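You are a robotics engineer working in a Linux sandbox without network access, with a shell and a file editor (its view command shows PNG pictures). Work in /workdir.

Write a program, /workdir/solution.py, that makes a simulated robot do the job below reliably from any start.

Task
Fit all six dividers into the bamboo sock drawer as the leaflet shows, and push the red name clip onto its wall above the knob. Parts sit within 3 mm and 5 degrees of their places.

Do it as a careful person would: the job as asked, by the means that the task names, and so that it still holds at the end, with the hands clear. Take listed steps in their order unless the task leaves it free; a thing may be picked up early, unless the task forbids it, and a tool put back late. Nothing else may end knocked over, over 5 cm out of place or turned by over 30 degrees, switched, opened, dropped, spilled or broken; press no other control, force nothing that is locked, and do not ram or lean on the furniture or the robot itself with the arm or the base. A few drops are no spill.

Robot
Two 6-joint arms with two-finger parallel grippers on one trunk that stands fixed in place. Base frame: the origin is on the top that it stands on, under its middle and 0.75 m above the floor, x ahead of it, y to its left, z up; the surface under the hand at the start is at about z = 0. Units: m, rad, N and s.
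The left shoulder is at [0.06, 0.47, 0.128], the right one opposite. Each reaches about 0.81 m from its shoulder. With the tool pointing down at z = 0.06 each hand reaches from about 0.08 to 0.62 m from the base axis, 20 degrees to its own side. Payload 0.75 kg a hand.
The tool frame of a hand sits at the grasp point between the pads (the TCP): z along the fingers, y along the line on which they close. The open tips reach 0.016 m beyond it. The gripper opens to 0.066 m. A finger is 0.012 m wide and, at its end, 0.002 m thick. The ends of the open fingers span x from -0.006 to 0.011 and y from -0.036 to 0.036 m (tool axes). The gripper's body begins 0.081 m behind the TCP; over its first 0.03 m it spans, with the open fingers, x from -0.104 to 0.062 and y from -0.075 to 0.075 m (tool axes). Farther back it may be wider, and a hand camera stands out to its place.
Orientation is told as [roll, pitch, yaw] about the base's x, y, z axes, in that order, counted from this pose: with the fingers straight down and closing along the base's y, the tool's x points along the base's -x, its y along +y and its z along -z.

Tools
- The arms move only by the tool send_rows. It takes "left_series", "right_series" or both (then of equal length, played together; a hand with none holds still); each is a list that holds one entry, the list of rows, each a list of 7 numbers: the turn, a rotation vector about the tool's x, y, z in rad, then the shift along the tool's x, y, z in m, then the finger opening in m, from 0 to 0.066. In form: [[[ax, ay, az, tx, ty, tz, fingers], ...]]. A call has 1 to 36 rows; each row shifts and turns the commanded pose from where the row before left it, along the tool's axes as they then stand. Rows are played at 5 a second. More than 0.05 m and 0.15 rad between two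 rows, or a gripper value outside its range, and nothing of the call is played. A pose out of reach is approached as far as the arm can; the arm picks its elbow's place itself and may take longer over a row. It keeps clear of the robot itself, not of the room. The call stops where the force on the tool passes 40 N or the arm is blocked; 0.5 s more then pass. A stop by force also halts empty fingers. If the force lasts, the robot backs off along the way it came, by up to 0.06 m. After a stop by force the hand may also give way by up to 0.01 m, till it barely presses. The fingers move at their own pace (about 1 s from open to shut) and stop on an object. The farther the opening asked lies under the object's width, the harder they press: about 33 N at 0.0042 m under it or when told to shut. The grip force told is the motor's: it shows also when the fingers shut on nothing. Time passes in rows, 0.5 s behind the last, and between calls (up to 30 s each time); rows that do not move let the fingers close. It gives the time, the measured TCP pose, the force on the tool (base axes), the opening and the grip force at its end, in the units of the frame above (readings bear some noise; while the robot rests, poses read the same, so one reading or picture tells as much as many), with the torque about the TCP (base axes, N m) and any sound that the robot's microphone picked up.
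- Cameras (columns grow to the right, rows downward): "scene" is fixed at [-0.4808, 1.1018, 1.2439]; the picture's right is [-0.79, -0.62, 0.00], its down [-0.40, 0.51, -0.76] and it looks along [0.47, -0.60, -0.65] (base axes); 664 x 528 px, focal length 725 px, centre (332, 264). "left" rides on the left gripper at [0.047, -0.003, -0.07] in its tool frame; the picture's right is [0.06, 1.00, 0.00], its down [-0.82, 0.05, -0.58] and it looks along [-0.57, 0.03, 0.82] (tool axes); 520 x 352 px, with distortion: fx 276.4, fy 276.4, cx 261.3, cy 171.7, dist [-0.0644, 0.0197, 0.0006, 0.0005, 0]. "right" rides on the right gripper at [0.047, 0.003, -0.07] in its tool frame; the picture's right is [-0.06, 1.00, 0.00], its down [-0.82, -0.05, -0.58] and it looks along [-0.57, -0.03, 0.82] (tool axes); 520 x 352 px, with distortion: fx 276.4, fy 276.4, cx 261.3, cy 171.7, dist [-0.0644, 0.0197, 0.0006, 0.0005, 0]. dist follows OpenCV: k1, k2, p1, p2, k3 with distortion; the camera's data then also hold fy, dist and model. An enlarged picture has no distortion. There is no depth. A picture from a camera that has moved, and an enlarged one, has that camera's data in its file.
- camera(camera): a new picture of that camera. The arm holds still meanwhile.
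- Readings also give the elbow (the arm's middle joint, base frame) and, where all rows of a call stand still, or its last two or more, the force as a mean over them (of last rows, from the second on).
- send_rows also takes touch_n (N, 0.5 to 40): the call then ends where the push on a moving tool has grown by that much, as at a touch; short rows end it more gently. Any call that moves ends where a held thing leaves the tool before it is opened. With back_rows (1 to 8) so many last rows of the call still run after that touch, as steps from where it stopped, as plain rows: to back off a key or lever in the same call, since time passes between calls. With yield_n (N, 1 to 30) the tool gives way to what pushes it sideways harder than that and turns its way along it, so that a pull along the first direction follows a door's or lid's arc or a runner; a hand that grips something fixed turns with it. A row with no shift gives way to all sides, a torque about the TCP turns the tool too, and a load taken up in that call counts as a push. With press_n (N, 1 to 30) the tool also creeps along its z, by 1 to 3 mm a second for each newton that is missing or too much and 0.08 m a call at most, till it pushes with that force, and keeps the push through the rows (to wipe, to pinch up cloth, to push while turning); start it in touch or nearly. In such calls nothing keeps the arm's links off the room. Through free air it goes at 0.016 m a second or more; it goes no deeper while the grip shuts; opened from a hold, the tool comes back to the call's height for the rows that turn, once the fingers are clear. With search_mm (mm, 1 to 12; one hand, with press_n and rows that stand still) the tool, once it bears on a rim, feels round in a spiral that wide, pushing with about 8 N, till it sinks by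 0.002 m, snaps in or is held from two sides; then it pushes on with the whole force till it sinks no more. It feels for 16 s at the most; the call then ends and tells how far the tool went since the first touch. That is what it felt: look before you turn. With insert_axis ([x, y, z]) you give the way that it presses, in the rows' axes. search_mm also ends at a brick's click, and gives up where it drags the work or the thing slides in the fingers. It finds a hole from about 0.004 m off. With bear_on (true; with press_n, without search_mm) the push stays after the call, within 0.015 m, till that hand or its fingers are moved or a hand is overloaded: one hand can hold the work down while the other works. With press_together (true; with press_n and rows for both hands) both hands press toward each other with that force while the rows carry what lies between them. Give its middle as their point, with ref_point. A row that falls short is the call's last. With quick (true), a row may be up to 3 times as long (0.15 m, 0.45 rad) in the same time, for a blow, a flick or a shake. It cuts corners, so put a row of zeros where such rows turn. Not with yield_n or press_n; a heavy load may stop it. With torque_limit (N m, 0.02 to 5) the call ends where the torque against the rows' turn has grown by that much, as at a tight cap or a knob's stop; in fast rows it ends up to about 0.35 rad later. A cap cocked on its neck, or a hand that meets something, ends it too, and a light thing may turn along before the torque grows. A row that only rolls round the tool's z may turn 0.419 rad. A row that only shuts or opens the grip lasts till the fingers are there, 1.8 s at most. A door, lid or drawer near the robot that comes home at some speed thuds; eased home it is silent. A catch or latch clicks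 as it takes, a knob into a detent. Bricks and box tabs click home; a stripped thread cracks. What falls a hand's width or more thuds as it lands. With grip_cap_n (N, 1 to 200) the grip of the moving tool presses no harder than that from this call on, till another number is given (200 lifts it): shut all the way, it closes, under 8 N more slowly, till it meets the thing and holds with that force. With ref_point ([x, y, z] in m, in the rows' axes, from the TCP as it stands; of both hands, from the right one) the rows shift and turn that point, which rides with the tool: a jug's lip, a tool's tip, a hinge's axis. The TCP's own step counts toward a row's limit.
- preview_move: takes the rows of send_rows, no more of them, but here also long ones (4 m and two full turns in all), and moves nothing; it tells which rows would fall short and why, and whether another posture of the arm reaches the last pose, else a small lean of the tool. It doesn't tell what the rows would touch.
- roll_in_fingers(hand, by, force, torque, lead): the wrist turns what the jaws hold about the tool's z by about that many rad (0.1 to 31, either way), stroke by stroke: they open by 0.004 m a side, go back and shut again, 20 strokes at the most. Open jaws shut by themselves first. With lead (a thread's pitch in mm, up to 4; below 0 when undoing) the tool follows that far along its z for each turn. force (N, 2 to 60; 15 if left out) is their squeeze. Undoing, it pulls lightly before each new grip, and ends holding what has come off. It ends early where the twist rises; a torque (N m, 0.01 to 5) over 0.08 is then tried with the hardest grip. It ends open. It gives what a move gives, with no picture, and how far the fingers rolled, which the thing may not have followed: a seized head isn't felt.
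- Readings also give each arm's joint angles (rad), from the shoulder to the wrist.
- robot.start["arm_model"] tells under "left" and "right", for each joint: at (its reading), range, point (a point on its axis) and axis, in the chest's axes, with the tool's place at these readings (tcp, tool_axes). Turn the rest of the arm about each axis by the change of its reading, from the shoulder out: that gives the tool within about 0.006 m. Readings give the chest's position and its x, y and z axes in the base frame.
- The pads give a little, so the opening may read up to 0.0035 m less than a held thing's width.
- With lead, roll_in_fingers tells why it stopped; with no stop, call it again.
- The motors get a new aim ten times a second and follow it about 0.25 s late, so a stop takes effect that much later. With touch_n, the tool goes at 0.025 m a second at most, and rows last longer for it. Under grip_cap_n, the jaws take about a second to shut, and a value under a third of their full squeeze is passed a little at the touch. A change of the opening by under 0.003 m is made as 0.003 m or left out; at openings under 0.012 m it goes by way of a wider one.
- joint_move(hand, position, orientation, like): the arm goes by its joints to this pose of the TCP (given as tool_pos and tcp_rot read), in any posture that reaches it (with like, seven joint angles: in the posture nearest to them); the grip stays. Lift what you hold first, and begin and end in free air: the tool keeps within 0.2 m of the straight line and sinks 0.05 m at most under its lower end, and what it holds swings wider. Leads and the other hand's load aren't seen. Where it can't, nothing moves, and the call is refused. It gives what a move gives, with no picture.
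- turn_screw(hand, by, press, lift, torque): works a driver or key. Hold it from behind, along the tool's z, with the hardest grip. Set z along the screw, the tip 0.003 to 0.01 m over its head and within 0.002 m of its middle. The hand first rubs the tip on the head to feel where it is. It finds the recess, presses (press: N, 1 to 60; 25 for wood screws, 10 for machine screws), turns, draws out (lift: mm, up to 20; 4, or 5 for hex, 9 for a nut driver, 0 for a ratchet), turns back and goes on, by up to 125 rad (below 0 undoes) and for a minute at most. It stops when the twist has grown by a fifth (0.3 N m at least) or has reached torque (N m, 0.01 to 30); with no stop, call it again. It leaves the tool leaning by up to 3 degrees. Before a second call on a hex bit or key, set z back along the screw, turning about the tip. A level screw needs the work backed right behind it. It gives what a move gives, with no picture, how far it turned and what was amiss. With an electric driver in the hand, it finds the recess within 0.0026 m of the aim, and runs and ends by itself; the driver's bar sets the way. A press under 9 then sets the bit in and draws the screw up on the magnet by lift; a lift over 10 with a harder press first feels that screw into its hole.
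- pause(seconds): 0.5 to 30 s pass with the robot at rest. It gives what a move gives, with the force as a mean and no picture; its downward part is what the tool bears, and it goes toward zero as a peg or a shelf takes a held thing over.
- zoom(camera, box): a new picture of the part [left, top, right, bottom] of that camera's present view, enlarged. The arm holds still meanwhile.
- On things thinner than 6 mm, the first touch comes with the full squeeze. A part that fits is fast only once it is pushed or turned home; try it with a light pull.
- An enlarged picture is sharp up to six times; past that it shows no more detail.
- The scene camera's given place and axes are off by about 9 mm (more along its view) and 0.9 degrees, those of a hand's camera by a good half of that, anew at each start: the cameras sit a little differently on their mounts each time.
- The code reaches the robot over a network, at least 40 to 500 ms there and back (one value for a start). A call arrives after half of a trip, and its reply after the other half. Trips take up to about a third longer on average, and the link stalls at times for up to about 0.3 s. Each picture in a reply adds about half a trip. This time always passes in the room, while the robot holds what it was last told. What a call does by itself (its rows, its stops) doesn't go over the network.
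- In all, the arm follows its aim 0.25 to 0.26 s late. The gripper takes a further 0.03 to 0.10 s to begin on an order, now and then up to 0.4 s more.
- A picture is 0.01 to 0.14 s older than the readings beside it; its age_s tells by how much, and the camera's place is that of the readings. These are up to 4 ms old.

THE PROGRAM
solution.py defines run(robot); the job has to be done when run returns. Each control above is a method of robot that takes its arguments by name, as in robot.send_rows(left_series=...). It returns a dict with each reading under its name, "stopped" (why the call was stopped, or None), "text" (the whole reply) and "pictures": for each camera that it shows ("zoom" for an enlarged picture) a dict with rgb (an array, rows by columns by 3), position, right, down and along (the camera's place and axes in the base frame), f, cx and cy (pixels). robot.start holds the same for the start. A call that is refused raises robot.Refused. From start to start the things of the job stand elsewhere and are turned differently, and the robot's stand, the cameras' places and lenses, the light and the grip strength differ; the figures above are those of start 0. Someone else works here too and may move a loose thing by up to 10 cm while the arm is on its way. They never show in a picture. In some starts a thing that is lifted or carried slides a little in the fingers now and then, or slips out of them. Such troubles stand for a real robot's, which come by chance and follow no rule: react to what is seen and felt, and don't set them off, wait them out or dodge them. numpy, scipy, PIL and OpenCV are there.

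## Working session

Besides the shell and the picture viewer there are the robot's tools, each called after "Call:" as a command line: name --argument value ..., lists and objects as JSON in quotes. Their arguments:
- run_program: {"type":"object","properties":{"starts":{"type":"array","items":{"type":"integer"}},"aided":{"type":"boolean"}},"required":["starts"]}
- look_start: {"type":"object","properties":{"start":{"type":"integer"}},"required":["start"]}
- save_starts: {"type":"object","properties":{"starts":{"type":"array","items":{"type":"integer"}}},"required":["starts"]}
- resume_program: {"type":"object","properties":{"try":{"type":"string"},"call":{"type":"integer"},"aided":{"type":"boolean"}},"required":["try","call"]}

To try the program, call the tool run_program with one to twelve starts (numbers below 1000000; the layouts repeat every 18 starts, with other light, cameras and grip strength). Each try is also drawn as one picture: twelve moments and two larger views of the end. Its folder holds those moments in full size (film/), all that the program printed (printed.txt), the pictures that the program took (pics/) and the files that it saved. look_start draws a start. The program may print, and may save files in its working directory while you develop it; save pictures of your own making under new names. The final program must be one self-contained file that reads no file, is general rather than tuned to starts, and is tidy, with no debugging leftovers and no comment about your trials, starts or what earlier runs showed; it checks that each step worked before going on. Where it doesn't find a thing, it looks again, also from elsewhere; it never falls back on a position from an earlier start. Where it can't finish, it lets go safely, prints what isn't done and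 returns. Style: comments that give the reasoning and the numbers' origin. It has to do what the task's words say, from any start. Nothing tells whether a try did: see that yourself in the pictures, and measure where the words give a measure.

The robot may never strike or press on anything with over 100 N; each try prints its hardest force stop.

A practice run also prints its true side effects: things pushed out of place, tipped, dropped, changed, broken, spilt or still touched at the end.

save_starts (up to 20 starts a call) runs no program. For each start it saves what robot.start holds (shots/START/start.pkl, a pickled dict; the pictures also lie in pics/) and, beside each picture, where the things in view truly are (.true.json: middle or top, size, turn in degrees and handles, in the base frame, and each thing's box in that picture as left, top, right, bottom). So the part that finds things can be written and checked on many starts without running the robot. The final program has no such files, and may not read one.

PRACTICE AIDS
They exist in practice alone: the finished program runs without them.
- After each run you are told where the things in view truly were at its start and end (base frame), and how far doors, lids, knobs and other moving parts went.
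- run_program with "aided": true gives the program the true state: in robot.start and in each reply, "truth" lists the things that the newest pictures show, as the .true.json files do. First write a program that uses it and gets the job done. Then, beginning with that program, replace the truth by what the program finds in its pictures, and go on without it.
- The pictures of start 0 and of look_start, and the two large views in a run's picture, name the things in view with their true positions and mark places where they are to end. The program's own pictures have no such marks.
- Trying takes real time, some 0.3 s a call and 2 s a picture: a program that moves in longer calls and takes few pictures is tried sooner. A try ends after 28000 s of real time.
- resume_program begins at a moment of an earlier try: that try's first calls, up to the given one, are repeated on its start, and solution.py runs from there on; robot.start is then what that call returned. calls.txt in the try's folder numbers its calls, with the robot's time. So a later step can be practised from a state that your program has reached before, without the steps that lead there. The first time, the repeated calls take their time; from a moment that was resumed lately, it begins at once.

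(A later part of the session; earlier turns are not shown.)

```bash
cd /workdir && cat src/p3_vision.py
```

```text
# ---------------------------------------------------------------------------------------------
# Fitting outlines to pictures
# ---------------------------------------------------------------------------------------------

class Outline:
    """Edge points as a view should show them.

    owner: index of the body; axis: the body's axis along which the edge runs; points: in the
    base frame; normals: across the edge in the picture; change: the step in shade along them;
    faint: whether it may well not show: a crease in shadow, or an edge against unknown things.
    """

    def __init__(self, owner, axis, points, pixels, normals, change, faint):
        self.owner, self.axis, self.points, self.pixels = owner, axis, points, pixels
        self.normals, self.change, self.faint = normals, change, faint
        self.contrast = np.linalg.norm(change, axis=1)


def agreement(step, size):
    """A step along the expected change of shade, discounted where the whole step (of that size)
    points elsewhere: fully up to 45 degrees off, not at all from 73 degrees on."""
    return np.maximum(step, 0) * np.clip((step / (size + 1e-6) - 0.3) / 0.4, 0, 1)


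FULL_EDGE = 0.35  # an edge with this share of the typical contrast counts in full


class View:
    """A picture, its camera's pose (T) and the doubt about that. The camera's own hand (in the
    camera's axes) and the other parts of the robot hide some of the things."""

    def __init__(self, picture, T, doubt, others=(), hand=None):
        self.lens, self.f, self.others, self.hand = picture, picture['f'], list(others), hand
        self.rgb = np.ascontiguousarray(picture['rgb'], np.uint8)
        self.soft = cv2.GaussianBlur(self.rgb.astype(np.float32), (0, 0), 0.7)
        self.size = np.array(self.rgb.shape[1::-1])
        self.T, self.expected, self.doubt = T, T, doubt
        self.arm = self.q = None  # the arm that carries the camera, and its joints

    def screens(self):
        return self.others + ([Body(self.hand.shape, self.T @ self.hand.T)] if self.hand else [])

    def pixels(self, local):
        """Pixels of points given in the camera's axes; whole numbers are pixel middles."""
        lens, depth = self.lens, np.maximum(local[..., 2], 1e-3)
        x, y = np.clip(local[..., 0] / depth, -3, 3), np.clip(local[..., 1] / depth, -3, 3)
        if lens.get('dist') is not None:
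            k1, k2, p1, p2, k3 = map(float, lens['dist'])
            r2 = x * x + y * y
            k = 1 + r2 * (k1 + r2 * (k2 + r2 * k3))
            x, y = (x * k + 2 * p1 * x * y + p2 * (r2 + 2 * x * x),
                    y * k + p1 * (r2 + 2 * y * y) + 2 * p2 * x * y)
        return np.stack([self.f * x + lens['cx'] - 0.5,
                         lens.get('fy', self.f) * y + lens['cy'] - 0.5], -1)

    def project(self, points):
        return self.pixels(apply(inverse(self.T), points))

    def rays(self, pixels):
        if not len(pixels):
            return np.zeros((0, 3))
        lens = self.lens
        K = np.array([[self.f, 0, lens['cx'] - 0.5], [0, lens.get('fy', self.f), lens['cy'] - 0.5],
                      [0, 0, 1]])
        dist = None if lens.get('dist') is None else np.array(lens['dist'], float)
        flat = cv2.undistortPoints(np.array(pixels, float).reshape(-1, 1, 2), K, dist)[:, 0]
        return np.c_[flat, np.ones(len(flat))] @ self.T[:3, :3].T

    def on_level(self, pixels, z):
        """Where the pixels' rays meet the level z (far off for rays that never do)."""
        rays = self.rays(pixels)
        return self.T[:3, 3] + rays * ((z - self.T[2, 3]) / np.minimum(rays[:, 2], -1e-3))[:, None]

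    def shows(self, pixels, margin=3):
        return ((pixels > margin) & (pixels < self.size - 1 - margin)).all(-1)

    def colours(self, pixels):
        pixels = np.float32(pixels)
        return cv2.remap(self.soft, pixels[..., 0], pixels[..., 1], cv2.INTER_LINEAR,
                         borderMode=cv2.BORDER_REPLICATE)

    def lines(self):
        detector, shades = cv2.createLineSegmentDetector(), shade(self.soft)
        planes = [cv2.cvtColor(self.rgb, cv2.COLOR_RGB2GRAY),
                  np.uint8(np.clip(100 + 70 * (shades[..., 1] + shades[..., 2]), 0, 255))]
        found = [detector.detect(plane)[0] for plane in planes]
        return np.concatenate([np.zeros((1, 1, 4))] + [f for f in found if f is not None])

    def segments(self, hues):
        """The two ends of each straight edge that has one of these hues on a side."""
        a, b = self.lines[..., :2], self.lines[..., 2:]
        beside = (a + b) / 2 + unit(b - a) @ [[0, 1], [-1, 0]] * [[-2], [2]]
        off_hue = np.linalg.norm(shade(self.colours(beside))[..., None, 1:] - hues, axis=-1)
        return self.lines[off_hue.min((1, 2)) < 0.35 + 0.2 * np.abs(hues).max()].reshape(-1, 2, 2)

    def outline(self, bodies, world, spacing=4, whole=False):
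        """The bodies' edge points that nothing in the world hides, spacing pixels apart."""
        eye, found = self.T[:3, 3], []
        for owner, body in enumerate(bodies):
            shape = body.shape
            points = apply(body.T, shape.points)
            pixels = self.project(points)
            i = np.flatnonzero(((points - eye) @ self.T[:3, 2] > 0.02)
                               & self.shows(pixels, -300 if whole else 3))
            tangents = shape.tangents[i] @ body.T[:3, :3].T
            along = self.project(points[i] + tangents * MM) - pixels[i]
            pitch = np.linalg.norm(along, axis=1) + 1e-6
            keep = ((shape.rank[i] % np.ceil(spacing / pitch).astype(int) == 0)
                    & (pitch * shape.count[i] > 1.5))
            i = i[keep]
            found.append((np.full(len(i), owner), shape.axis[i], points[i], pixels[i],
                          tangents[keep], along[keep]))
        owner, axis, points, pixels, tangents, along = map(np.concatenate, zip(*found))
        # Rays about a pixel to either side of each point tell which two faces meet there.
        rays = points - eye
        distance = np.linalg.norm(rays, axis=1)
        aside = unit(np.cross(rays, tangents)) * (1.2 * distance / self.f)[:, None]
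        normals = unit(along) @ [[0, 1], [-1, 0]]
        normals *= np.sign(((self.project(points + aside) - pixels) * normals).sum(1))[:, None]
        hits = cast(eye, np.r_[rays, rays + aside, rays - aside], world + self.screens())
        depth, met, material, sideward = (a.reshape(3, -1) for a in hits)
        change = SHADES[material[1], sideward[1]] - SHADES[material[2], sideward[2]]
        keep = (((1 - depth[0]) * distance < 0.7 * MM) & ((1 - depth.min(0)) * distance < 15 * MM)
                & (np.linalg.norm(change, axis=1) > 0.2) & (material != MATERIAL['dark']).all(0))
        joined = (np.minimum(depth[1:], 2).max(0) - 1) * self.f < 10  # neither face lies far behind
        faint = ((material[1] == material[2])
                 | joined & ((met[1] != met[2]) | (sideward[1] != sideward[2]))
                 | np.isin(material[1:], (MATERIAL['beyond'], MATERIAL['table'])).any(0))
        return Outline(*(a[keep] for a in (owner, axis, points, pixels, normals, change, faint)))

    def match(self, outline, reach):
        """For each point: how far along its normal the picture's edge is, a weight (0 to 1), and
        how much brighter it gets there (-1 to 1)."""
        if not len(outline.points):
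            return np.zeros((3, 0))
        steps = np.arange(-reach - 2, reach + 2.01, 0.5)
        pixels = outline.pixels[:, None] + steps[:, None] * outline.normals[:, None]
        along = (outline.normals @ [[0, 1], [-1, 0]])[:, None]
        rgb = sum(self.colours(pixels + k * along) for k in (-1.2, 0, 1.2)) / 3
        shades, steps = shade(rgb), steps[2:-2]
        change = shades[:, 4:] - shades[:, :-4]
        strength = agreement((change * unit(outline.change)[:, None]).sum(-1),
                             np.linalg.norm(change, axis=-1))
        # The slope of a logarithm peaks on an edge's dark side; times the brightness it doesn't.
        slope = strength * ((rgb[:, 4:] + rgb[:, :-4]).mean(-1) / 2 + 12)
        merit = np.minimum(strength / (FULL_EDGE * outline.contrast[:, None]), 1) + 0.1 * strength
        peak = ((slope[:, 1:-1] >= slope[:, :-2]) & (slope[:, 1:-1] > slope[:, 2:])
                & (strength[:, 1:-1] > 0.045))  # above the cameras' grain
        score = peak * merit[:, 1:-1] * np.exp(-0.5 * (steps[1:-1] / reach) ** 2)
        row, best = np.arange(len(score)), score.argmax(1) + 1
        a, b, c = (slope[row, best + k] for k in (-1, 0, 1))
        gap = steps[best] + 0.25 * (a - c) / np.minimum(a - 2 * b + c, -1e-6)
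        weight = np.where(score.max(1) > 0, np.minimum(merit[row, best], 1), 0)
        return np.where(weight > 0, gap, 0), weight, np.tanh(4 * change[row, best, 0])

    @functools.lru_cache(maxsize=1)
    def slopes(self):
        """The shade's slopes in eight directions, and their sizes."""
        down, right = (2 * g for g in np.gradient(shade(self.soft), axis=(0, 1)))
        slopes = [right * float(np.cos(a)) + down * float(np.sin(a)) for a in np.arange(8) * np.pi / 8]
        return [(g, np.sqrt(np.einsum('ijk,ijk->ij', g, g))) for g in slopes]

    @functools.lru_cache(maxsize=200)
    def edge_map(self, change, sector, slack):
        """How well an edge of this change and direction (16 sectors) shows near each pixel."""
        way = unit(np.array([change])) * (1 if sector < 8 else -1)
        across, size = self.slopes()[sector % 8]
        along = cv2.transform(self.slopes()[(sector + 4) % 8][0], way)
        strength = agreement(cv2.transform(across, way), size) - np.abs(along) - 0.02
        merit = np.uint8(255 * np.clip(strength / (FULL_EDGE * np.linalg.norm(change)), 0, 1))
        disc = cv2.getStructuringElement(cv2.MORPH_ELLIPSE, (2 * slack + 1, 2 * slack + 1))
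        return cv2.GaussianBlur(cv2.dilate(merit, disc), (0, 0), 0.6 * slack)

    def rate(self, outline, moves, slack):
        """For each of many moves (poses, applied in the base frame): how well the outline would
        lie on edges after it, give or take slack pixels. What leaves the picture counts a fifth."""
        if len(moves) > 3000:  # in halves, to spare memory
            return np.concatenate([self.rate(outline, m, slack) for m in np.array_split(moves, 2)])
        moves = np.float32(inverse(self.T) @ moves)
        sectors = np.round(np.arctan2(*outline.normals.T[::-1]) * 8 / np.pi).astype(int) % 16
        # Up to 40 points for each axis, or the long edges would drown the ends and slots.
        groups = [np.flatnonzero(outline.axis == k) for k in range(3)]
        chosen = np.concatenate([group[::len(group) // 40 + 1] for group in groups])
        total = np.zeros(len(moves))
        if len(sectors):
            local = moves[:, :3] @ np.float32(np.c_[outline.points[chosen], np.ones(len(chosen))]).T
            pixels = np.round(self.pixels(local.transpose(2, 0, 1))).astype(int)
            inside, pixels = self.shows(pixels, 0), np.clip(pixels, 0, self.size - 1)
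            for i, shown, at in zip(chosen, inside, pixels):
                merit = self.edge_map(tuple(outline.change[i]), sectors[i], slack)[at[:, 1], at[:, 0]]
                total += np.where(shown, merit / 255, 0.2)
        return total / max(len(chosen), 1)


class Fit:
    """Moves cameras and bodies till the bodies' outlines lie on the pictures' edges.

    beliefs: for each body that may move, (body, parent, pose, doubt): it is expected at that
    pose, relative to the parent if there is one, with these six standard deviations along and
    about its own axes. reaches: how many pixels far edges are sought, round by round.
    """

    def __init__(self, views, bodies, world, beliefs=(), reaches=(6, 4, 3, 2, 2), cameras=True):
        self.views, self.bodies = views, bodies
        beliefs = list(beliefs) + [(v, None, v.expected, v.doubt) for v in views if cameras]
        self.slots = {b[0]: slice(6 * i, 6 * i + 6) for i, b in enumerate(beliefs)}
        for reach in reaches:
            J, gap, weight, pixels_per_metre = self.edge_rows(world, reach)
            B, miss = self.belief_rows(beliefs, J.shape[1])
            step = np.zeros(J.shape[1])
            for scale in np.geomspace(reach, max(reach / 4, 0.5), 6):  # Geman-McClure weights
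                trust = weight / (1 + ((gap - J @ step) / scale) ** 2) ** 2
                self.information = J.T @ (trust[:, None] * J) + B.T @ B
                step = np.linalg.solve(self.information, J.T @ (trust * gap) - B.T @ miss)
            for thing, slot in self.slots.items():
                thing.T = nudge(thing.T, step[slot])
        self.hits = weight * (np.abs(gap - J @ step) < np.maximum(0.4 * MM * pixels_per_metre, 1))

    def edge_rows(self, world, reach):
        """How each unknown moves each edge point across its edge, and how far it should move."""
        rows = []
        for v, view in enumerate(self.views):
            outline = view.outline(self.bodies, world)
            points, n = outline.points, len(outline.points)
            across = np.stack([((view.project(points + 1e-5 * axis) - outline.pixels)
                                * outline.normals).sum(1) / 1e-5 for axis in np.eye(3)], 1)
            J = np.zeros((n, 6 * len(self.slots)))
            movers = [(view, np.ones(n, bool), -1)]
            movers += [(body, outline.owner == i, 1) for i, body in enumerate(self.bodies)]
            for thing, own, sign in movers:
                if thing in self.slots:
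                    lever = np.cross(points[own] - thing.T[:3, 3], across[own])
                    J[own, self.slots[thing]] = sign * np.c_[across[own], lever]
            rows.append((J, np.linalg.norm(across, axis=1), *view.match(outline, reach),
                         outline.owner, outline.axis, outline.faint, np.full(n, v)))
        J, pixels_per_metre, gap, weight, brighter, *labels = map(np.concatenate, zip(*rows))
        self.owner, self.axis, self.faint, self.seen_in = labels
        # Blur spreads bright faces, so that a thin part seems thicker, hence nearer, than it is.
        # How far is one more unknown for each body in each view.
        pairs = self.owner * len(self.views) + self.seen_in
        spread = brighter[:, None] * (pairs[:, None] == np.unique(pairs))
        return np.c_[J, spread], gap, weight, pixels_per_metre

    def belief_rows(self, beliefs, unknowns):
        B, miss = np.eye(unknowns) / 0.7, np.zeros(unknowns)  # blur spreads by up to 0.7 pixels
        for thing, parent, T, doubt in beliefs:
            T = T if parent is None else parent.T @ T
            scale = np.kron(np.eye(2), T[:3, :3].T) / np.array(doubt)[:, None]
            slot = self.slots[thing]
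            B[slot, slot], miss[slot] = scale, scale @ offset(thing.T, T)
            if parent in self.slots:
                carried = np.eye(6)
                carried[:3, 3:] = np.cross(T[:3, 3] - parent.T[:3, 3], np.eye(3))
                B[slot, self.slots[parent]] = -scale @ carried
        return B, miss

    def tally(self, bodies, view=None):
        """How many edge points were found, and how many expected, for each axis of the bodies."""
        counts = np.where(self.faint, 0.25 + 0.75 * self.hits, 1)
        if bodies:
            counts *= np.isin(self.owner, [self.bodies.index(body) for body in bodies])
        if view:
            counts *= self.seen_in == self.views.index(view)
        return [np.bincount(self.axis, weights, 3) for weights in (counts * self.hits, counts)]

    def share(self, *bodies, view=None):
        """The share of the expected edges that were found: over 0.7 if right, under 0.55 if not.

        The root lets short edges count, and a few points alone can't reach a high share.
        """
        found, expected = self.tally(bodies, view)
        return (found / np.maximum(np.sqrt(expected), 1)).sum() / max(np.sqrt(expected).sum(), 9)

    def evidence(self, *bodies):
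        """To rank rival poses: a pose gains nothing by having most of its edges hidden."""
        return (self.share(*bodies) - 0.45) * np.sqrt(self.tally(bodies)[1]).sum()

    def covariance(self, thing):
        """Of one thing's pose, with all else taken as known."""
        return np.linalg.inv(self.information[self.slots[thing], self.slots[thing]])


def doubt(metres, radians):
    return [metres] * 3 + [radians] * 3


def standing(metres, radians):
    """The doubt about a thing that stands upright on a level."""
    return [metres, metres, 0.1 * MM, 0.0005, 0.0005, radians]


def distinct(scores, places, apart, count):
    """Indices of the best scores whose places (rows of numbers) lie apart."""
    scores, chosen = np.array(scores, float), []
    while len(chosen) < count and scores.max(initial=0) > 0:
        chosen.append(scores.argmax())
        scores[np.abs(places - places[chosen[-1]]).max(1) < apart] = 0
    return chosen


def orient(view, bodies, world, reach):
    """Finds the pose of a camera that may be turned by reach (rad) from where it was expected."""
    outline, turns = view.outline(bodies, world, spacing=8), span(reach, 4 / view.f)
    steps = np.array(list(itertools.product(turns, turns, span(reach, 0.025),
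                                            span(reach / 8, 0.01))))
    poses = np.array([view.T @ pose(matrix(s[:3]), (0, 0, s[3])) for s in steps])
    scores = view.rate(outline, view.T @ np.linalg.inv(poses), slack=2)
    results = []
    for T in [view.T] + list(poses[distinct(scores, steps[:, :2], 6 / view.f, 3)]):
        view.T = T
        results.append((Fit([view], bodies, world, reaches=(8, 5, 3, 2, 2)), view.T))
    fit, view.T = max(results, key=lambda result: result[0].share())
    return fit


def anywhere(points, _):
    """Which points lie on the part of the table that the arms can work on."""
    return (np.abs(points[:, 0] - 0.38) < 0.3) & (np.abs(points[:, 1] - 0.1) < 0.6)


def near(T, reach):
    return lambda points, more: np.linalg.norm(points[:, :2] - T[:2, 3], axis=1) < reach + more


def level_edges(view, hues, z, shortest, longest, where):
    """Straight edges beside such hues, taken to lie level at z: (middle, direction, length)."""
    ends = view.on_level(view.segments(hues).reshape(-1, 2), z).reshape(-1, 2, 3)
    middle, along = ends.mean(1), ends[:, 1] - ends[:, 0]
    length, angle = np.linalg.norm(along, axis=1), np.arctan2(along[:, 1], along[:, 0])
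    usable = (length > shortest) & (length < longest) & where(middle, 0.55 * longest)
    places = np.c_[middle, length / 4]
    return [(middle[i], angle[i], length[i]) for i in distinct(length * usable, places, 3 * MM, 50)]


def candidates(view, shape, rests, world, where, count, slack=2):
    """The likeliest poses of a shape, from the picture's straight edges.

    rests: (T, z, half) for each edge of the shape that may be the one seen: T puts that edge
    on the x axis, z is its height above the table and half is half its length.
    """
    poses, scores = [], []
    for rest, z, half in rests:
        edges = level_edges(view, shape.hues, z, min(0.8 * half, 0.03), 2.2 * half, where)
        for middle, angle, length in edges:
            slides = np.array([turn(z=a) @ shift(x=x) for a in span(0.001 / length, 0.003 / half)
                               for x in span(max(half - length / 2, 0) + 4 * MM, 4 * MM)])
            for flip in (0, np.pi):
                frame = shift(*middle) @ turn(z=angle + flip)
                body = Body(shape, frame @ rest)
                outline = view.outline([body], world + [body], spacing=8, whole=True)
                if len(outline.points) >= 8:
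                    slid = frame @ slides @ rest
                    rating = view.rate(outline, slid @ inverse(body.T), slack) * where(slid[:, :3, 3], 0)
                    poses.append(slid[rating.argmax()])
                    scores.append(rating.max())
    return likeliest(shape, poses, scores, count)


def likeliest(shape, poses, scores, count):
    """The best rated of the poses, without near repeats."""
    corners = np.array([apply(T, shape.corners) for T in poses]).reshape(-1, 8, 3)
    places = np.c_[corners.min(1), corners.max(1), corners[:, ::2].mean(1)]
    return [poses[i] for i in distinct(scores, places, 8 * MM, count) if scores[i] > 0.3]


def upright_rests(shape, half_length=None, half_width=None, ends=False):
    """The top edges of a shape that stands on the mat, as candidates wants them."""
    a, b = half_length or shape.half_length, half_width or shape.half_width
    rests = [(shift(y=b, z=-shape.height), MAT_Z + shape.height, a)]
    if ends:
        rests.append((shift(y=a, z=-shape.height) @ turn(z=np.pi / 2), MAT_Z + shape.height, b))
    return rests


def strange_segments(view, shape, world):
    """The longest straight edges of a shape's hues that belong to none of the known things."""
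    known = np.zeros(view.rgb.shape[:2], np.uint8)
    for pixel in view.outline(world, world, spacing=3).pixels:
        cv2.circle(known, tuple(map(round, pixel)), 2, 1, -1)
    ends = np.clip(view.segments(shape.hues), 0, view.size - 1)
    along = np.int32(np.linspace(ends[:, 0], ends[:, 1], 9) + 0.5)
    middles = ends.mean(1)
    strange = ((known[along[..., 1], along[..., 0]].mean(0) < 0.6)
               & anywhere(view.on_level(middles, 0.03), 0)
               & (cast(view.T[:3, 3], view.rays(middles), view.screens())[0] == np.inf))
    length = np.linalg.norm(ends[:, 1] - ends[:, 0], axis=1) * strange
    return ends[distinct(length * (length > 12), middles, 2, 40)]


def edges_in_space(views, shape, world):
    """The ends of such edges in the base frame, from where their pictures in two views cross."""
    segments = {view: strange_segments(view, shape, world) for view in views}
    rays = {view: view.rays(segments[view].reshape(-1, 2)).reshape(-1, 2, 3) for view in views}
    edges = []
    for a, b in itertools.permutations(views, 2):
        planes = unit(np.cross(rays[b][:, 0], rays[b][:, 1])).T
        depths = (b.T[:3, 3] - a.T[:3, 3]) @ planes / (rays[a] @ planes + 1e-12)
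        ends = a.T[:3, 3] + depths[..., None] * rays[a][:, :, None]
        edges.append(ends.transpose(0, 2, 1, 3).reshape(-1, 2, 3))
    edges = np.concatenate(edges)
    length = np.linalg.norm(edges[:, 1] - edges[:, 0], axis=1)
    possible = ((np.abs(edges[..., 2] - 0.1) < 0.105).all(1) & anywhere(edges.mean(1), 0)
                & (length > 0.02) & (length < 2.1 * shape.half_length))
    edges, length = edges[possible], length[possible]
    # Any two lines cross somewhere; a true edge also lies on one in the other views.
    along, support = np.linspace(edges[:, 0], edges[:, 1], 12), np.zeros(len(edges))
    for view in views:
        drawn = np.zeros(view.rgb.shape[:2], np.uint8)
        cv2.polylines(drawn, list(np.int32(segments[view] + 0.5)), False, 1, 2)
        pixels = np.int32(np.clip(view.project(along) + 0.5, 0, view.size - 1))
        support += drawn[pixels[..., 1], pixels[..., 0]].mean(0)
    places = np.c_[edges.mean(1), length / 4]
    return edges[distinct((support - 1.3) * np.sqrt(length), places, 8 * MM, 10)]


def fallen_candidates(views, shape, world, count):
    """The likeliest poses of a shape that may lie or lean any way: each of its four long edges
    is laid along each edge seen in space, then slid along it and rolled about it."""
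    families = []
    for a, b in edges_in_space(views, shape, world):
        way, length = unit(b - a), np.linalg.norm(b - a)
        frame = shift(*(a + b) / 2) @ turn(z=np.arctan2(way[1], way[0])) @ turn(y=-np.arcsin(way[2]))
        moves = np.array([shift(x=x) @ turn(x=roll) for roll in span(12 * DEG, 6 * DEG)
                          for x in span(max(shape.half_length - length / 2, 0) + 4 * MM, 4 * MM)])
        for (_, y, z), roll in itertools.product(shape.corners[:4], range(0, 360, 30)):
            rest = turn(x=roll * DEG) @ shift(0, -y, -z)
            body = Body(shape, frame @ rest)
            if body.middle()[2] > 0 and (body.middle() - frame[:3, 3]) @ frame[:3, 2] < 0.026:
                families.append((body, frame @ moves @ rest))
    ratings = [np.zeros(len(poses)) for _, poses in families]
    weights = np.full(len(families), 3.0)  # so that a pose which is hardly in view rates low
    for view in views:
        for i, (body, poses) in enumerate(families):
            outline = view.outline([body], world + [body], spacing=8)
            weight = np.sqrt(len(outline.points))
            ratings[i] += weight * view.rate(outline, poses @ inverse(body.T), slack=2)
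            weights[i] += weight
    best = [poses[rating.argmax()] for (_, poses), rating in zip(families, ratings)]
    return likeliest(shape, best, [r.max() / w for r, w in zip(ratings, weights)], count)


# A finger's edges against the background, as its hand's camera sees them (tool frame, mm; y is
# counted from the pad): the far side, the tip and the near side.
FINGER_EDGES = np.array([[(-13.7, 3.39, -20), (-1.0, 0, 16)], [(0.0, 0, 16), (6.8, 0, 16)],
                         [(9.0, 1.53, 16), (16.1, 17.56, -20)]]) * MM


class FingerView(View):
    """A hand camera's picture of its own open fingers; T is the camera in the tool frame."""

    def outline(self, bodies=(), world=()):
        lines = [(edge + (0, WIDE / 2, 0)) * (1, s, 1) for s in (-1, 1) for edge in FINGER_EDGES]
        runs = [np.linspace(a, b, int(np.linalg.norm(b - a) / MM))[1:-1] for a, b in lines]
        points = np.concatenate(runs)
        tangents = np.concatenate([np.gradient(run, axis=0) for run in runs])
        pixels, none = self.project(points), np.zeros(len(points), int)
        normals = unit(self.project(points + 0.1 * tangents) - pixels) @ [[0, -1], [1, 0]]
        return Outline(none, none, points, pixels, normals * np.sign(points[:, 1:2]),
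                       np.tile([0.8, 0, 0], (len(points), 1)), none)


def camera_mount(pictures, nominal):
    """Where a hand camera truly sits, from its fingers. In the mean of pictures from many poses
    only they stay sharp. Mounts differ by up to 2 cm, but by only a fraction of a degree."""
    mean = np.mean([picture['rgb'] for picture in pictures], 0)
    view = FingerView(dict(pictures[0], rgb=mean), nominal, doubt(6 * MM, 0.004))
    steps = np.array(list(itertools.product(span(0.016, MM), span(0.016, MM), span(0.024, 2 * MM))))
    poses = np.array([nominal @ shift(*step) for step in steps])
    scores = view.rate(view.outline(), nominal @ np.linalg.inv(poses), slack=2)
    results = []
    for i in distinct(scores + 1e-3, steps, 3 * MM, 6):
        view.T = poses[i]
        results.append((Fit([view], [], [], reaches=(6, 4, 3, 2, 2)).share(), view.T))
    return max(results, key=lambda result: result[0])
```

```bash
cd /workdir && cat src/p4_arm.py
```

```text
# ---------------------------------------------------------------------------------------------
# The arms
# ---------------------------------------------------------------------------------------------

WIDE = 0.066                                             # the gripper's full opening
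DOWN = pose(np.diag([-1.0, 1.0, -1.0]))                  # the tool at zero roll, pitch and yaw
UPPER, FORE, HAND = np.array([0.0595, 0, 0.3]), 0.3, 0.1997  # link lengths, from the arm model
# The joints' ranges less a margin, which also keeps elbow and wrist from stretching out straight.
LOWEST = np.array([-2.6, -1.6, 0.42, -2.4, 0.22, -2.95])
HIGHEST = np.array([2.6, 1.17, 2.85, 2.4, 2.12, 2.95])
STIFFNESS = np.array([43, 265, 227, 10, 37, 10])  # N m / rad
LIGHT_JOINTS = [0, 3, 4, 5]  # these carry little weight and so move in fine steps


def hand_spheres(opening):
    """Spheres (x, y, z, radius) round the gripper, in its tool frame."""
    half = opening / 2 / MM
    spheres = [(47, 0, -80, 26), (-75, 0, -115, 42), (0, 0, -140, 50), (0, 0, -200, 50)]
    spheres += [(0, y, -97, 32) for y in (-52, -18, 18, 52)]
    for x, y, z, radius in ((3, 1, 12, 5), (3, 3, 4, 9), (2, 6, -10, 14), (0, 9, -30, 20),
                            (0, 10, -58, 28)):
        spheres += [(x, s * (half + y), z, radius) for s in (-1, 1)]
    return np.array(spheres) * MM


class Arm:
    """One arm: its joints (q), its calibration, and moves that allow for its friction."""

    def __init__(self, robot, side):
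        self.robot, self.side = robot, side
        self.shoulder = np.array([0.06, 0.47 if side == 'left' else -0.47, 0.1279])
        self.errors = np.zeros(16)  # joint offsets, sag, the base's place, the hand's pose
        self.bias = np.zeros(6)     # what the last look showed beyond these
        self.samples = []
        self.load = self.grip = None  # what it holds, and that thing's pose in the tool frame
        self.opening = self.width = WIDE  # of the fingers, as told and as read
        self.read(robot.start)
        self.aim = self.links(self.q)[2]
        self.lens = robot.start['pictures'][side]
        self.mount = inverse(self.aim) @ camera_pose(self.lens)

    def read(self, reply):
        """Joint angles come in steps of 0.1 degree; the tool's pose, as read, refines them."""
        q = np.delete(reply[self.side + '_joint angles'], 2)  # the third of the seven is fixed
        if self.side == 'left':
            q *= (-1, 1, 1, -1, 1, -1)
        T = tool_pose(*reply[self.side + '_tool_pos'], *reply[self.side + '_tcp_rot'])
        weights = 0.0005 / np.array(doubt(0.1 * MM, 0.0005))
        J = jacobian(lambda angles: self.links(angles)[2], q) * weights[:, None]
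        miss = offset(T, self.links(q)[2]) * weights
        self.q = q + np.linalg.solve(J.T @ J + np.eye(6), J.T @ miss)
        before, self.width = self.width, reply[self.side + '_grip_width']
        if self.width < max(before - 2.5 * MM, 1.2 * MM):  # the fingers have shut on nothing
            self.load = None
        if self.load:
            self.load.T = self.tool() @ self.grip

    def links(self, q):
        """The poses of upper arm, forearm and tool, as the motors have them."""
        upper = shift(*self.shoulder) @ turn(z=q[0]) @ turn(y=q[1])
        fore = upper @ pose(matrix((0, q[2], 0)), UPPER)
        wrist = fore @ pose(matrix((0, 0, q[3])) @ matrix((0, q[4], 0)), (0, 0, FORE))
        return upper, fore, wrist @ pose(matrix((0, 0, q[5])), (0, 0, HAND))

    def joints(self, T):
        """The inverse of links, with the elbow up and the wrist bent down."""
        wrist = T[:3, 3] - HAND * T[:3, 2] - self.shoulder
        far, upper, bend = np.linalg.norm(wrist), np.linalg.norm(UPPER), np.arctan2(*UPPER[::2])
        rise, fold = np.arccos(np.clip([(upper ** 2 + far ** 2 - FORE ** 2) / (2 * upper * far),
                                        (far ** 2 - upper ** 2 - FORE ** 2) / (2 * upper * FORE)],
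                                       -1, 1))
        q = [np.arctan2(wrist[1], wrist[0]), np.arccos(wrist[2] / far) - rise - bend, fold + bend]
        R = (matrix((0, 0, q[0])) @ matrix((0, q[1] + q[2], 0))).T @ T[:3, :3]
        return np.array(q + [np.arctan2(R[1, 2], R[0, 2]), np.arccos(np.clip(R[2, 2], -1, 1)),
                             np.arctan2(R[2, 1], -R[2, 0])])

    @staticmethod
    def reaches(q):
        """How far out the wrist is from the shoulder and from the elbow."""
        fore = FORE * np.sin(q[1] + q[2])
        return UPPER[0] * np.cos(q[1]) + UPPER[2] * np.sin(q[1]) + fore, fore

    def joint_errors(self, q):
        """True less read angles: offsets, and a sag of shoulder and elbow that grows with reach."""
        return self.errors[:6] + np.r_[0, self.errors[6:8] * self.reaches(q), 0, 0, 0]

    def ends(self):
        return shift(*self.errors[8:10]), pose(matrix(self.errors[13:]), self.errors[10:13])

    def true_links(self, q):
        base, hand = self.ends()
        upper, fore, tool = self.links(q + self.joint_errors(q))
        return base @ upper, base @ fore, nudge(base @ tool @ hand, self.bias)

    def tool(self, q=None):
        """Where the fingers truly are."""
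        return self.true_links(self.q if q is None else q)[2]

    def solve(self, T, margin=0.0):
        """The joint readings at which the fingers truly are at T; None if that is out of reach."""
        base, hand = self.ends()
        true = self.joints(inverse(base) @ nudge(T, -self.bias) @ inverse(hand))
        q = true - self.joint_errors(true - self.joint_errors(true))
        stretch = min(q[2], true[2]) > LOWEST[2] + 2 * margin
        return q if stretch and (q > LOWEST + margin).all() and (q < HIGHEST - margin).all() else None

    def calibrate(self):
        """Fits the errors to the camera poses that were measured: (q, pose, covariance)."""
        usual = np.r_[[0.04] * 6, 0.03, 0.03, 0.03, 0.03, [1.5 * MM] * 3, [0.006] * 3]
        unexplained = np.diag(np.square(doubt(0.8 * MM, 0.002)))
        scales = [np.linalg.cholesky(np.linalg.inv(c + unexplained)).T for *_, c in self.samples]
        self.bias = np.zeros(6)

        def misses(x):
            self.errors = x * usual
            return np.concatenate([x] + [scale @ offset(self.tool(q) @ self.mount, T)
                                         for (q, T, _), scale in zip(self.samples, scales)])

        result = least_squares(misses, self.errors / usual, loss='soft_l1', f_scale=2, max_nfev=12)
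        self.errors = result.x * usual

    def bodies(self, q=None):
        shapes = UPPER_ARM, FOREARM, hand_shape(self.width)
        return [Body(*link, 0.01) for link in zip(shapes, self.true_links(self.q if q is None else q))]

    def clearance(self, q, obstacles, opening=None, loaded=True):
        """How far the arm and what it holds are from the obstacles."""
        upper, fore, tool = self.true_links(q)
        hand = hand_spheres(opening or max(self.width, self.opening))
        limb = np.outer([0.06, 0.12, 0.18, 0.24, 0.3], (0, 0, 1))
        points = [apply(tool, hand[:, :3]), apply(upper, limb), apply(fore, limb - (0, 0, 0.06))]
        radii = [hand[:, 3], np.full(10, 0.05)]
        if loaded and self.load:
            points.append(apply(tool @ self.grip, self.load.shape.points[::12]))
            radii.append(np.full(len(points[-1]), 0.01))  # it may slide in the fingers
        points, radii = np.concatenate(points), np.concatenate(radii)
        return min((body.distances(points) - radii).min() for body in obstacles)

    def friction(self, q):
        """Each joint's droop below its command, and the dead band round that (rad), as measured
        by comparing readings with commands. The shoulder's grow with the weight on it."""
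        out = self.reaches(q)[0] - 0.45
        return (np.array([0, 22 + 58 * out, 5.5, 0, 0, 0]) * 1e-3,
                np.array([3.4, 18 + 27 * out, 9, 2.5, 4, 4.3]) * 1e-3)

    def send(self, commands):
        """Plays joint commands as rows, 36 to a call."""
        for first in range(0, len(commands), 36):
            aims = [self.links(command)[2] for command in commands[first:first + 36]]
            steps = [inverse(a) @ b for a, b in zip([self.aim] + aims, aims)]
            rows = [np.r_[rotvec(T[:3, :3]), T[:3, 3], self.opening].tolist() for T in steps]
            reply, load = self.robot.send_rows(**{self.side + '_series': [rows]}), self.load
            self.read(reply)
            self.aim = self.links(self.q)[2] if reply['stopped'] else aims[-1]
            if self.load is not load:
                raise Trouble(f'it slipped out of the {self.side} hand')
            if reply['stopped']:
                raise Trouble(reply['stopped'])

    def take_up(self):
        """Rows count from the commanded pose (aim), which no reading tells. At the start and
        after a stop, a joint move to the spot sets it."""
        reply = self.robot.pause(seconds=0.5)
        self.read(reply)
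        aim = self.links(self.q - self.friction(self.q)[0])[2]
        angles = Rotation.from_matrix((aim @ DOWN)[:3, :3]).as_euler('xyz')
        self.read(self.robot.joint_move(hand=self.side, position=aim[:3, 3].tolist(),
                                        orientation=angles.tolist(),
                                        like=list(map(float, reply[self.side + '_joint angles']))))
        self.aim = aim

    def follow(self, path):
        """Moves through joint positions. Each command leads its joint by the dead band; the last
        one lies in the band's middle, where the joint doesn't creep."""
        commands, way, anchor = [], np.zeros(6), self.q
        for i, q in enumerate(path):
            ahead = path[min(i + 2, len(path) - 1)]
            moving = np.abs(ahead - anchor) > 0.001
            way, anchor = np.where(moving, np.sign(ahead - anchor), way), np.where(moving, ahead, anchor)
            droop, band = self.friction(q)
            commands.append(q - droop + band * way)
        self.send(commands + [commands[-1]] * 2 + [q - droop])

    def sweep(self, stops, pace=1.0):
        """Moves by the joints through the stops, with a soft start and end."""
        dense = np.concatenate([np.linspace(a, b, 12) for a, b in zip([self.q] + stops, stops)])
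        tools = [self.tool(q) for q in dense]
        rows = np.cumsum([0] + [rows_between(a, b) / pace for a, b in zip(tools, tools[1:])])
        at = ease(rows[-1]) * rows[-1]
        self.follow(list(np.transpose([np.interp(at, rows, joint) for joint in dense.T])))

    def line(self, goal, pace=0.4):
        """Moves the fingers straight to the goal."""
        start = self.tool()
        path = [self.solve(nudge(start, t * offset(goal, start)), margin=-0.04)
                for t in ease(rows_between(start, goal) / pace)]
        if any(q is None for q in path):
            raise Trouble(f'the {self.side} arm does not reach')
        self.follow(path)

    def trim(self, goal, point=np.eye(4), within=0.5 * MM):
        """Brings a point that rides with the tool exactly over its goal, at the right heading.

        Shoulder and elbow stick and slip by 2 mm, so they stay; the hand leans a little instead.
        The heading counts as its effect 15 cm out, at a long divider's end.
        """
        weights = np.array([1, 1, 0, 0.03, 0.03, 0.15])
        for _ in range(5):
            J = jacobian(lambda q: self.tool(q) @ point, self.q)[:, LIGHT_JOINTS] * weights[:, None]
            miss, step = offset(goal @ point, self.tool() @ point) * weights, np.zeros(6)
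            step[LIGHT_JOINTS] = np.linalg.solve(J.T @ J + 0.03 ** 2 * np.eye(4), J.T @ miss)
            if np.linalg.norm(miss[[0, 1, 5]]) < within:
                return
            droop, band = self.friction(self.q)
            command, way = self.joints(self.aim), np.sign(step)
            lead = np.clip((command + droop - self.q) * way, 0.7 * band, 2.5 * band)
            wanted = self.q - droop + lead * way + np.clip(step, -0.03, 0.03)
            self.send([np.where(np.abs(step) > 0.0005, wanted, command)])

    def push_down(self, force):
        """Presses straight down for a moment, by bending each joint's spring as that needs."""
        bend = -force * jacobian(self.tool, self.q)[2] / STIFFNESS
        for shares in ((0.2, 0.4, 0.6, 0.8, 1, 1, 1), (0.6, 0.3, 0)):
            self.send([self.q - self.friction(self.q)[0] + share * bend for share in shares])

    def set_fingers(self, opening):
        self.opening = opening
        self.send([self.joints(self.aim)] * 2)


def jacobian(place, q):
    here = place(q)
    return np.transpose([offset(place(q + 1e-4 * axis), here) / 1e-4 for axis in np.eye(6)])


def tool_pose(x, y, z, roll, pitch, yaw):
    return shift(x, y, z) @ turn(z=yaw) @ turn(y=pitch) @ turn(x=roll) @ DOWN


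def camera_pose(picture):
    u, _, v = np.linalg.svd(np.transpose([picture['right'], picture['down'], picture['along']]))
    return pose(u @ v, picture['position'])


def rows_between(a, b):
    """How many rows a move takes at 3 cm or 0.075 rad a row, which leaves room for the leads."""
    step = offset(a, b)
    return max(np.linalg.norm(step[:3]) / 0.03, np.linalg.norm(step[3:]) / 0.075)


def ease(rows):
    """Fractions of a way, row by row, with four rows to speed up and four to slow down."""
    speeds = np.convolve(np.ones(int(rows) + 1), np.ones(min(int(rows) + 1, 4)))
    return np.cumsum(speeds) / speeds.sum()
```

```bash
cd /workdir && cat src/p5_bench.py
```

```text
# ---------------------------------------------------------------------------------------------
# Keeping track of what is where
# ---------------------------------------------------------------------------------------------

# Shares of a thing's edges that are found: it may be there, it is there, it is no other thing
# either, no other pose is better.
LIKELY, SURE, CLEAR, PLAIN = 0.48, 0.58, 0.68, 0.74
PARTS = [SHORT] * 4 + [LONG] * 2 + [CLIP]


def overlap(a, b):
    inside = a.shape.points[::5] * (0.98, 0.2, 0.9) + (0, 0, 3 * MM)
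    return BOARD not in (a.shape, b.shape) and np.mean(b.distances(apply(a.T, inside)) < MM) > 0.04


def rolled(body, angle):
    """A body's pose once it is rolled about its length, through its middle."""
    middle = shift(z=body.shape.height / 2)
    return body.T @ middle @ turn(x=angle) @ inverse(middle)


def knob_vote(drawer, views, world):
    """Above zero if the knob is on the side where the drawer's pose has it, else below zero."""
    vote = 0.0
    for view, (sign, flip) in itertools.product(views, ((1, 0), (-1, np.pi))):
        T, eye = drawer.T @ turn(z=flip), view.T[:3, 3]
        points = apply(T, STEM + [(0, 0, 0), (-0.04, 0, 0.01), (0.04, 0, 0.01)])
        pixels, ray = view.project(points), points[0] - eye
        size = 0.01 * view.f * abs(ray @ T[:3, 1]) / (ray @ ray)  # of the stem's foot, in pixels
        if (size > 2.5 and view.shows(pixels).all()
                and cast(eye, points - eye, world + view.screens())[0].min() > 1):
            knob, *wall = shade(view.colours(pixels[None])[0])
            unlike = np.linalg.norm(wall - knob, axis=1).min()  # about 0.8 with a knob, else 0.1
            vote += sign * min(unlike / 0.35 - 1, 1) * min(size / 6, 1)
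    return vote


def without_arms(views):
    """One picture from several of the scene: each pixel from where the arms were farthest off."""
    gaps = []
    for view in views:
        free = np.ones(view.rgb.shape[:2], np.uint8)
        for body in view.others:
            cv2.fillConvexPoly(free, cv2.convexHull(np.int32(view.project(body.corners()))), 0)
        gaps.append(cv2.distanceTransform(free, cv2.DIST_L2, 3)
                    - cv2.distanceTransform(1 - free, cv2.DIST_L2, 3))
    # Among pictures with the arms well away, the latest wins.
    best = (np.minimum(gaps, 25) + 0.1 * np.arange(len(views))[:, None, None]).argmax(0)
    rgb = np.take_along_axis(np.array([view.rgb for view in views]), best[None, ..., None], 0)[0]
    return View(dict(views[-1].lens, rgb=rgb), views[-1].T, views[-1].doubt)


class Bench:
    """The things on the table and the means to look at them."""

    def __init__(self, robot):
        self.robot = robot
        self.arms = [Arm(robot, 'left'), Arm(robot, 'right')]
        self.scene_lens = robot.start['pictures']['scene']
        self.scene_pose = camera_pose(self.scene_lens)
        self.board = self.drawer = None
        self.things = []
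        self.seats = {}  # the fitted parts' places in the drawer
        self.knob_votes = 0.0

    def holder(self, body):
        return next((arm for arm in self.arms if arm.load is body), None)

    def loose(self):
        return [body for body in self.things if body.shape in PARTS and body not in self.seats]

    def front(self):
        """The turn from the drawer's axes to those in which the knob is on the -y side."""
        return turn(z=np.pi * (self.knob_votes < 0))

    def view(self, arm=None, points=None):
        """A new picture from an arm's camera (or else the scene's), enlarged round the points."""
        name, lens = (arm.side, arm.lens) if arm else ('scene', self.scene_lens)
        T = arm.tool() @ arm.mount if arm else self.scene_pose
        size = np.array(lens['rgb'].shape[1::-1])
        low, high = np.zeros(2), size
        if points is not None:
            pixels = np.clip(View(lens, T, None).project(points), 0, size)
            margin = 14 if arm else 8
            low, high = pixels.min(0) - margin, pixels.max(0) + margin
        part = max(((high - low) / size).max(), 1 / 3 if arm else 1 / 6)
        if part < 0.85:
            corner = np.clip((low + high - part * size) / 2, 0, (1 - part) * size)
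            box = np.r_[corner, corner + part * size].tolist()
            picture = self.robot.zoom(camera=name, box=box)['pictures']['zoom']
        else:
            picture = self.robot.camera(camera=name)['pictures'][name]
        view = View(picture, T, doubt(2 * MM, 0.005) if arm else doubt(0.2 * MM, 0.0002),
                    [body for each in self.arms if each is not arm for body in each.bodies()],
                    arm and Body(hand_shape(arm.width), inverse(arm.mount)))
        view.arm, view.q = arm, arm and arm.q
        return view

    def belief(self, body, views):
        """What is known about a body's pose before the pictures are looked at."""
        arm = self.holder(body)
        if arm:  # it may have slid between the pads, but not across them
            across = np.abs(arm.grip[1, :3]) > 0.7
            slide = np.r_[np.where(across, 0.6, 4) * MM, np.where(across, 0.05, 0.015)]
            own = [view for view in views if view.arm is arm]
            if len(own) == 1:
                return body, own[0], inverse(arm.mount) @ arm.grip, slide
            return body, None, body.T, np.hypot(slide, doubt(2 * MM, 0.005))
        if body in self.seats:
            play = [1.5 * MM, 0.5 * MM, 2 * MM, 0.02, 0.02, 0.005]
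            return body, self.drawer, self.seats[body], play
        if body.shape in (DRAWER, BOARD):
            return body, None, body.level(), standing(3 * MM, 0.02)
        if body.upright():
            return body, None, body.level(), [3 * MM, 3 * MM, 1 * MM, 0.03, 0.01, 0.05]
        return body, None, body.T, doubt(2 * MM, 0.04)

    def whole(self, body):
        """What is fitted hides much of the drawer, and so counts as a part of it."""
        return [body, *(self.seats if body is self.drawer else ())]

    def share(self, fit, body):
        return fit.share(*self.whole(body))

    def fit(self, views, reaches=(8, 5, 3, 2, 2)):
        """Fits everything to the views. What they don't show well stays where it was."""
        beliefs = [self.belief(body, views) for body in self.things]
        for body, parent, T, _ in beliefs:
            if parent in views:
                body.T = parent.T @ T
        fit = Fit(views, list(self.things), self.things, beliefs, reaches)
        for body, parent, T, _ in beliefs:
            if self.share(fit, body) < LIKELY:
                body.T = T if parent is None else parent.T @ T
        return fit

    def search(self, shape, views, where=anywhere, unsure=(0.01, 0.01, MM, 0.02, 0.005, 0.1)):
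        """The best match of a shape beside the known things, upright or else fallen, and its
        share. It takes several views to place a fallen part."""
        results = [(0.0, 0.0, None)]

        def best_after(poses, leeway):
            for T in poses:
                body = Body(shape, T)
                fit = Fit(views, [body], self.things + [body], [(body, None, T, leeway)],
                          (5, 3, 2, 2), cameras=False)
                if not any(overlap(body, other) for other in self.things):
                    results.append((fit.evidence(), fit.share(), body))
            return max(results, key=lambda result: result[0])[1:]

        if shape is BOARD:
            rests = upright_rests(shape, 0.428, 0.188, ends=True)
        else:
            rests = upright_rests(shape, ends=shape is DRAWER)
        for view in views:
            share, best = best_after(candidates(view, shape, rests, self.things, where, 4), unsure)
            if share > CLEAR:
                return best, share
        if shape in PARTS and len(views) > 1:
            share, best = best_after(fallen_candidates(views, shape, self.things, 6), doubt(0.01, 0.2))
            if best:
                turns = (1, 2, 3) if shape is CLIP else (2,)
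                share, best = best_after([rolled(best, k * np.pi / 2) for k in turns], doubt(0.01, 0.2))
        return best, share

    def rivals(self, body, views):
        """Other poses that a body may have: slid by up to 2 cm between the pads or on what it
        rests on, or the other way up."""
        arm = self.holder(body)
        plane = arm.tool() @ turn(x=np.pi / 2) if arm else shift(*body.middle())
        angles = span(0.4 if arm else 0.1, min(3 * MM / body.shape.half_length, 0.04))
        steps = np.array(list(itertools.product(angles, span(0.02, 2 * MM), span(0.02, 2 * MM))))
        moves = np.repeat([turn(z=angle) for angle in angles], len(steps) // len(angles), axis=0)
        moves[:, :2, 3] = steps[:, 1:]
        moves = plane @ moves @ inverse(plane)
        outlines = [view.outline([body], self.things) for view in views]
        scores = sum(view.rate(outline, moves, slack=3) * len(outline.points) ** 0.5
                     for view, outline in zip(views, outlines))
        best = moves[distinct(scores, steps * (body.shape.half_length, 1, 1), 3.5 * MM, 4)]
        return list(best @ body.T) + ([] if body is self.drawer else [rolled(body, np.pi)])

    def put(self, body, T, views):
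        """Gives a body a new pose. The fitted parts go with the drawer; a held one changes its
        grip."""
        body.T = T
        for part, seat in self.seats.items() if body is self.drawer else ():
            part.T = T @ seat
        for view in views:
            if view.arm and view.arm.load is body:
                view.arm.grip = view.arm.mount @ inverse(view.T) @ T

    def explain(self, views, targets):
        """Fits everything to the views. Edges lie close together, so that a fit may settle on the
        wrong ones: where a target shows poorly, other starting points are tried."""
        def state():
            return ([(thing, 'T', thing.T) for thing in self.things + views]
                    + [(arm, 'grip', arm.grip) for arm in self.arms])

        def restore(values):
            for value in values:
                setattr(*value)

        def better(result, bodies):
            rival = self.fit(views, (5, 3, 2, 2))
            gain = rival.evidence(*bodies) - result[0].evidence(*bodies)
            if gain > 0.5: log('   rival', rival.share(*bodies), round(gain, 2))
            return (rival, state()) if gain > 1 else result  # about 3 % more of its edges

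        start = state()
        best = self.fit(views), state()
        log('look', [round(self.share(best[0], b), 2) for b in targets], [round(best[0].share(view=v), 2) for v in views])
        poor = [view for view in views if view.arm and best[0].share(view=view) < SURE]
        if poor:
            restore(start)
            for view in poor:
                orient(view, [b for b in self.things if not self.holder(b)], self.things, 0.02)
            best = better(best, self.things)
        for body in targets:
            if self.share(best[0], body) < PLAIN:
                # The hands' cameras are placed by the drawer, so they would share its error.
                base = start if body is self.drawer else best[1]
                restore(base)
                for T in self.rivals(body, views):
                    restore(base)
                    self.put(body, T, views)
                    best = better(best, self.whole(body))
        restore(best[1])
        return best[0]

    def look(self, targets, arms, points=()):
        """Measures the targets with the scene camera and these arms'; the points are to be in the
        pictures too."""
        points = np.vstack([*points, *(body.corners() for body in targets if body.shape in PARTS)])
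        views = [self.view(arm, np.r_[points + 0.025, points - 0.025]) for arm in [None, *arms]]
        fit = self.explain(views, targets)
        log('  drawer', self.drawer.T[:3, 3] / MM, heading(self.drawer.T) / DEG)
        show(self, views)
        for body in targets:  # that a held part is there, the fingers tell as well
            if self.share(fit, body) < (LIKELY if self.holder(body) else (LIKELY + SURE) / 2):
                raise Trouble(f'the {NAMES[body.shape]} is not where it should be')
            if self.holder(body):
                self.put(body, body.T, views)
        self.knob_votes += knob_vote(self.drawer, views, self.things)
        for arm, view in zip(arms, views[1:]):
            arm.bias = np.zeros(6)
            arm.bias = offset(view.T @ inverse(arm.mount), arm.tool())
            log('  bias', arm.side, arm.bias / MM)
            if fit.share(view=view) > SURE:
                arm.samples = [s for s in arm.samples if np.abs(s[0] - arm.q).max() > 0.15]
                arm.samples.append((arm.q, view.T, fit.covariance(view)))

    def map_table(self, scene, closeups):
        """Finds board and drawer, and calibrates all cameras and both arms on them."""
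        self.things, scene.doubt = [], doubt(0.012, 0.016)
        for shape in (DRAWER, BOARD):  # that these lie level tells the camera's height and tilt
            where = near(self.things[0].T, 0.25) if self.things else anywhere
            body, share = self.search(shape, [scene], where, doubt(0.02, 0.02))
            if share < LIKELY:
                raise Trouble(f'the {NAMES[shape]} is not to be seen')
            self.things.append(body)
            level = [(thing, None, thing.level(), standing(0.1, 1)) for thing in self.things]
            Fit([scene], self.things, self.things, level, (3, 3, 2))
        self.add_parts([scene], CLEAR)
        views = [scene]
        for arm in self.arms:
            views += self.calibrate(arm, [view for view in closeups if view.arm is arm])
        fit = self.fit(views, (4, 3, 2, 2))
        for view in views:
            view.expected = view.T
        for arm in self.arms:
            arm.samples = [(v.q, v.T, fit.covariance(v)) for v in views if v.arm is arm]
            arm.calibrate()
        self.scene_pose, (self.drawer, self.board) = scene.T, self.things[:2]
        return views

    def calibrate(self, arm, views):
        """Places an arm's views one by one, each narrowing the search for the next."""
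        share, arm.mount = camera_mount([view.lens for view in views], arm.mount)
        log('mount', arm.side, share)
        arm.samples, placed = [], []
        for view in views * 2:  # what can't be placed at first gets a second chance
            if view not in placed:
                view.T = view.expected = arm.tool(view.q) @ arm.mount
                view.doubt, view.hand.T = doubt(0.02, 0.08), inverse(arm.mount)
                fit = orient(view, self.things, self.things, (0.15, 0.1, 0.05)[min(len(placed), 2)])
                log('orient', arm.side, fit.share(), offset(view.T, view.expected) / MM)
                if fit.share() > SURE:
                    placed.append(view)
                    arm.samples.append((view.q, view.T, fit.covariance(view)))
                    arm.calibrate()
        if len(placed) < 4:
            raise Trouble(f'the {arm.side} camera does not find its bearings')
        return placed

    def take_stock(self, views):
        """Forgets what no longer shows where it was, and looks for all that is missing."""
        fit = self.explain(views, [self.drawer] + self.loose())
        log('stock', [round(self.share(fit, b), 2) for b in self.things])
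        for part in self.loose():
            if not self.holder(part) and fit.share(part) < (SURE if part.upright() else CLEAR):
                self.things.remove(part)
        if self.share(fit, self.drawer) < SURE:
            things, self.things = self.things, [self.board] + self.loose()
            body, share = self.search(DRAWER, views, near(self.drawer.T, 0.15))
            self.things = things
            if share > max(LIKELY, fit.share(self.drawer)):
                turned = body.T[:3, 0] @ self.drawer.T[:3, 0] < 0
                self.put(self.drawer, body.level() @ turn(z=np.pi * turned), views)
        self.add_parts(views, LIKELY)
        self.knob_votes += knob_vote(self.drawer, views, self.things)
        log('knob', self.knob_votes)
        show(self, views)

    def add_parts(self, views, least):
        for shape in (SHORT, LONG, CLIP):
            while sum(body.shape is shape for body in self.things) < PARTS.count(shape):
                body, share = self.search(shape, views)
                log('add', NAMES[shape], share, body and body.middle() / MM, body and rotvec(body.T[:3, :3]) / DEG)
                if share < least:
                    break
                self.things.append(body)
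```

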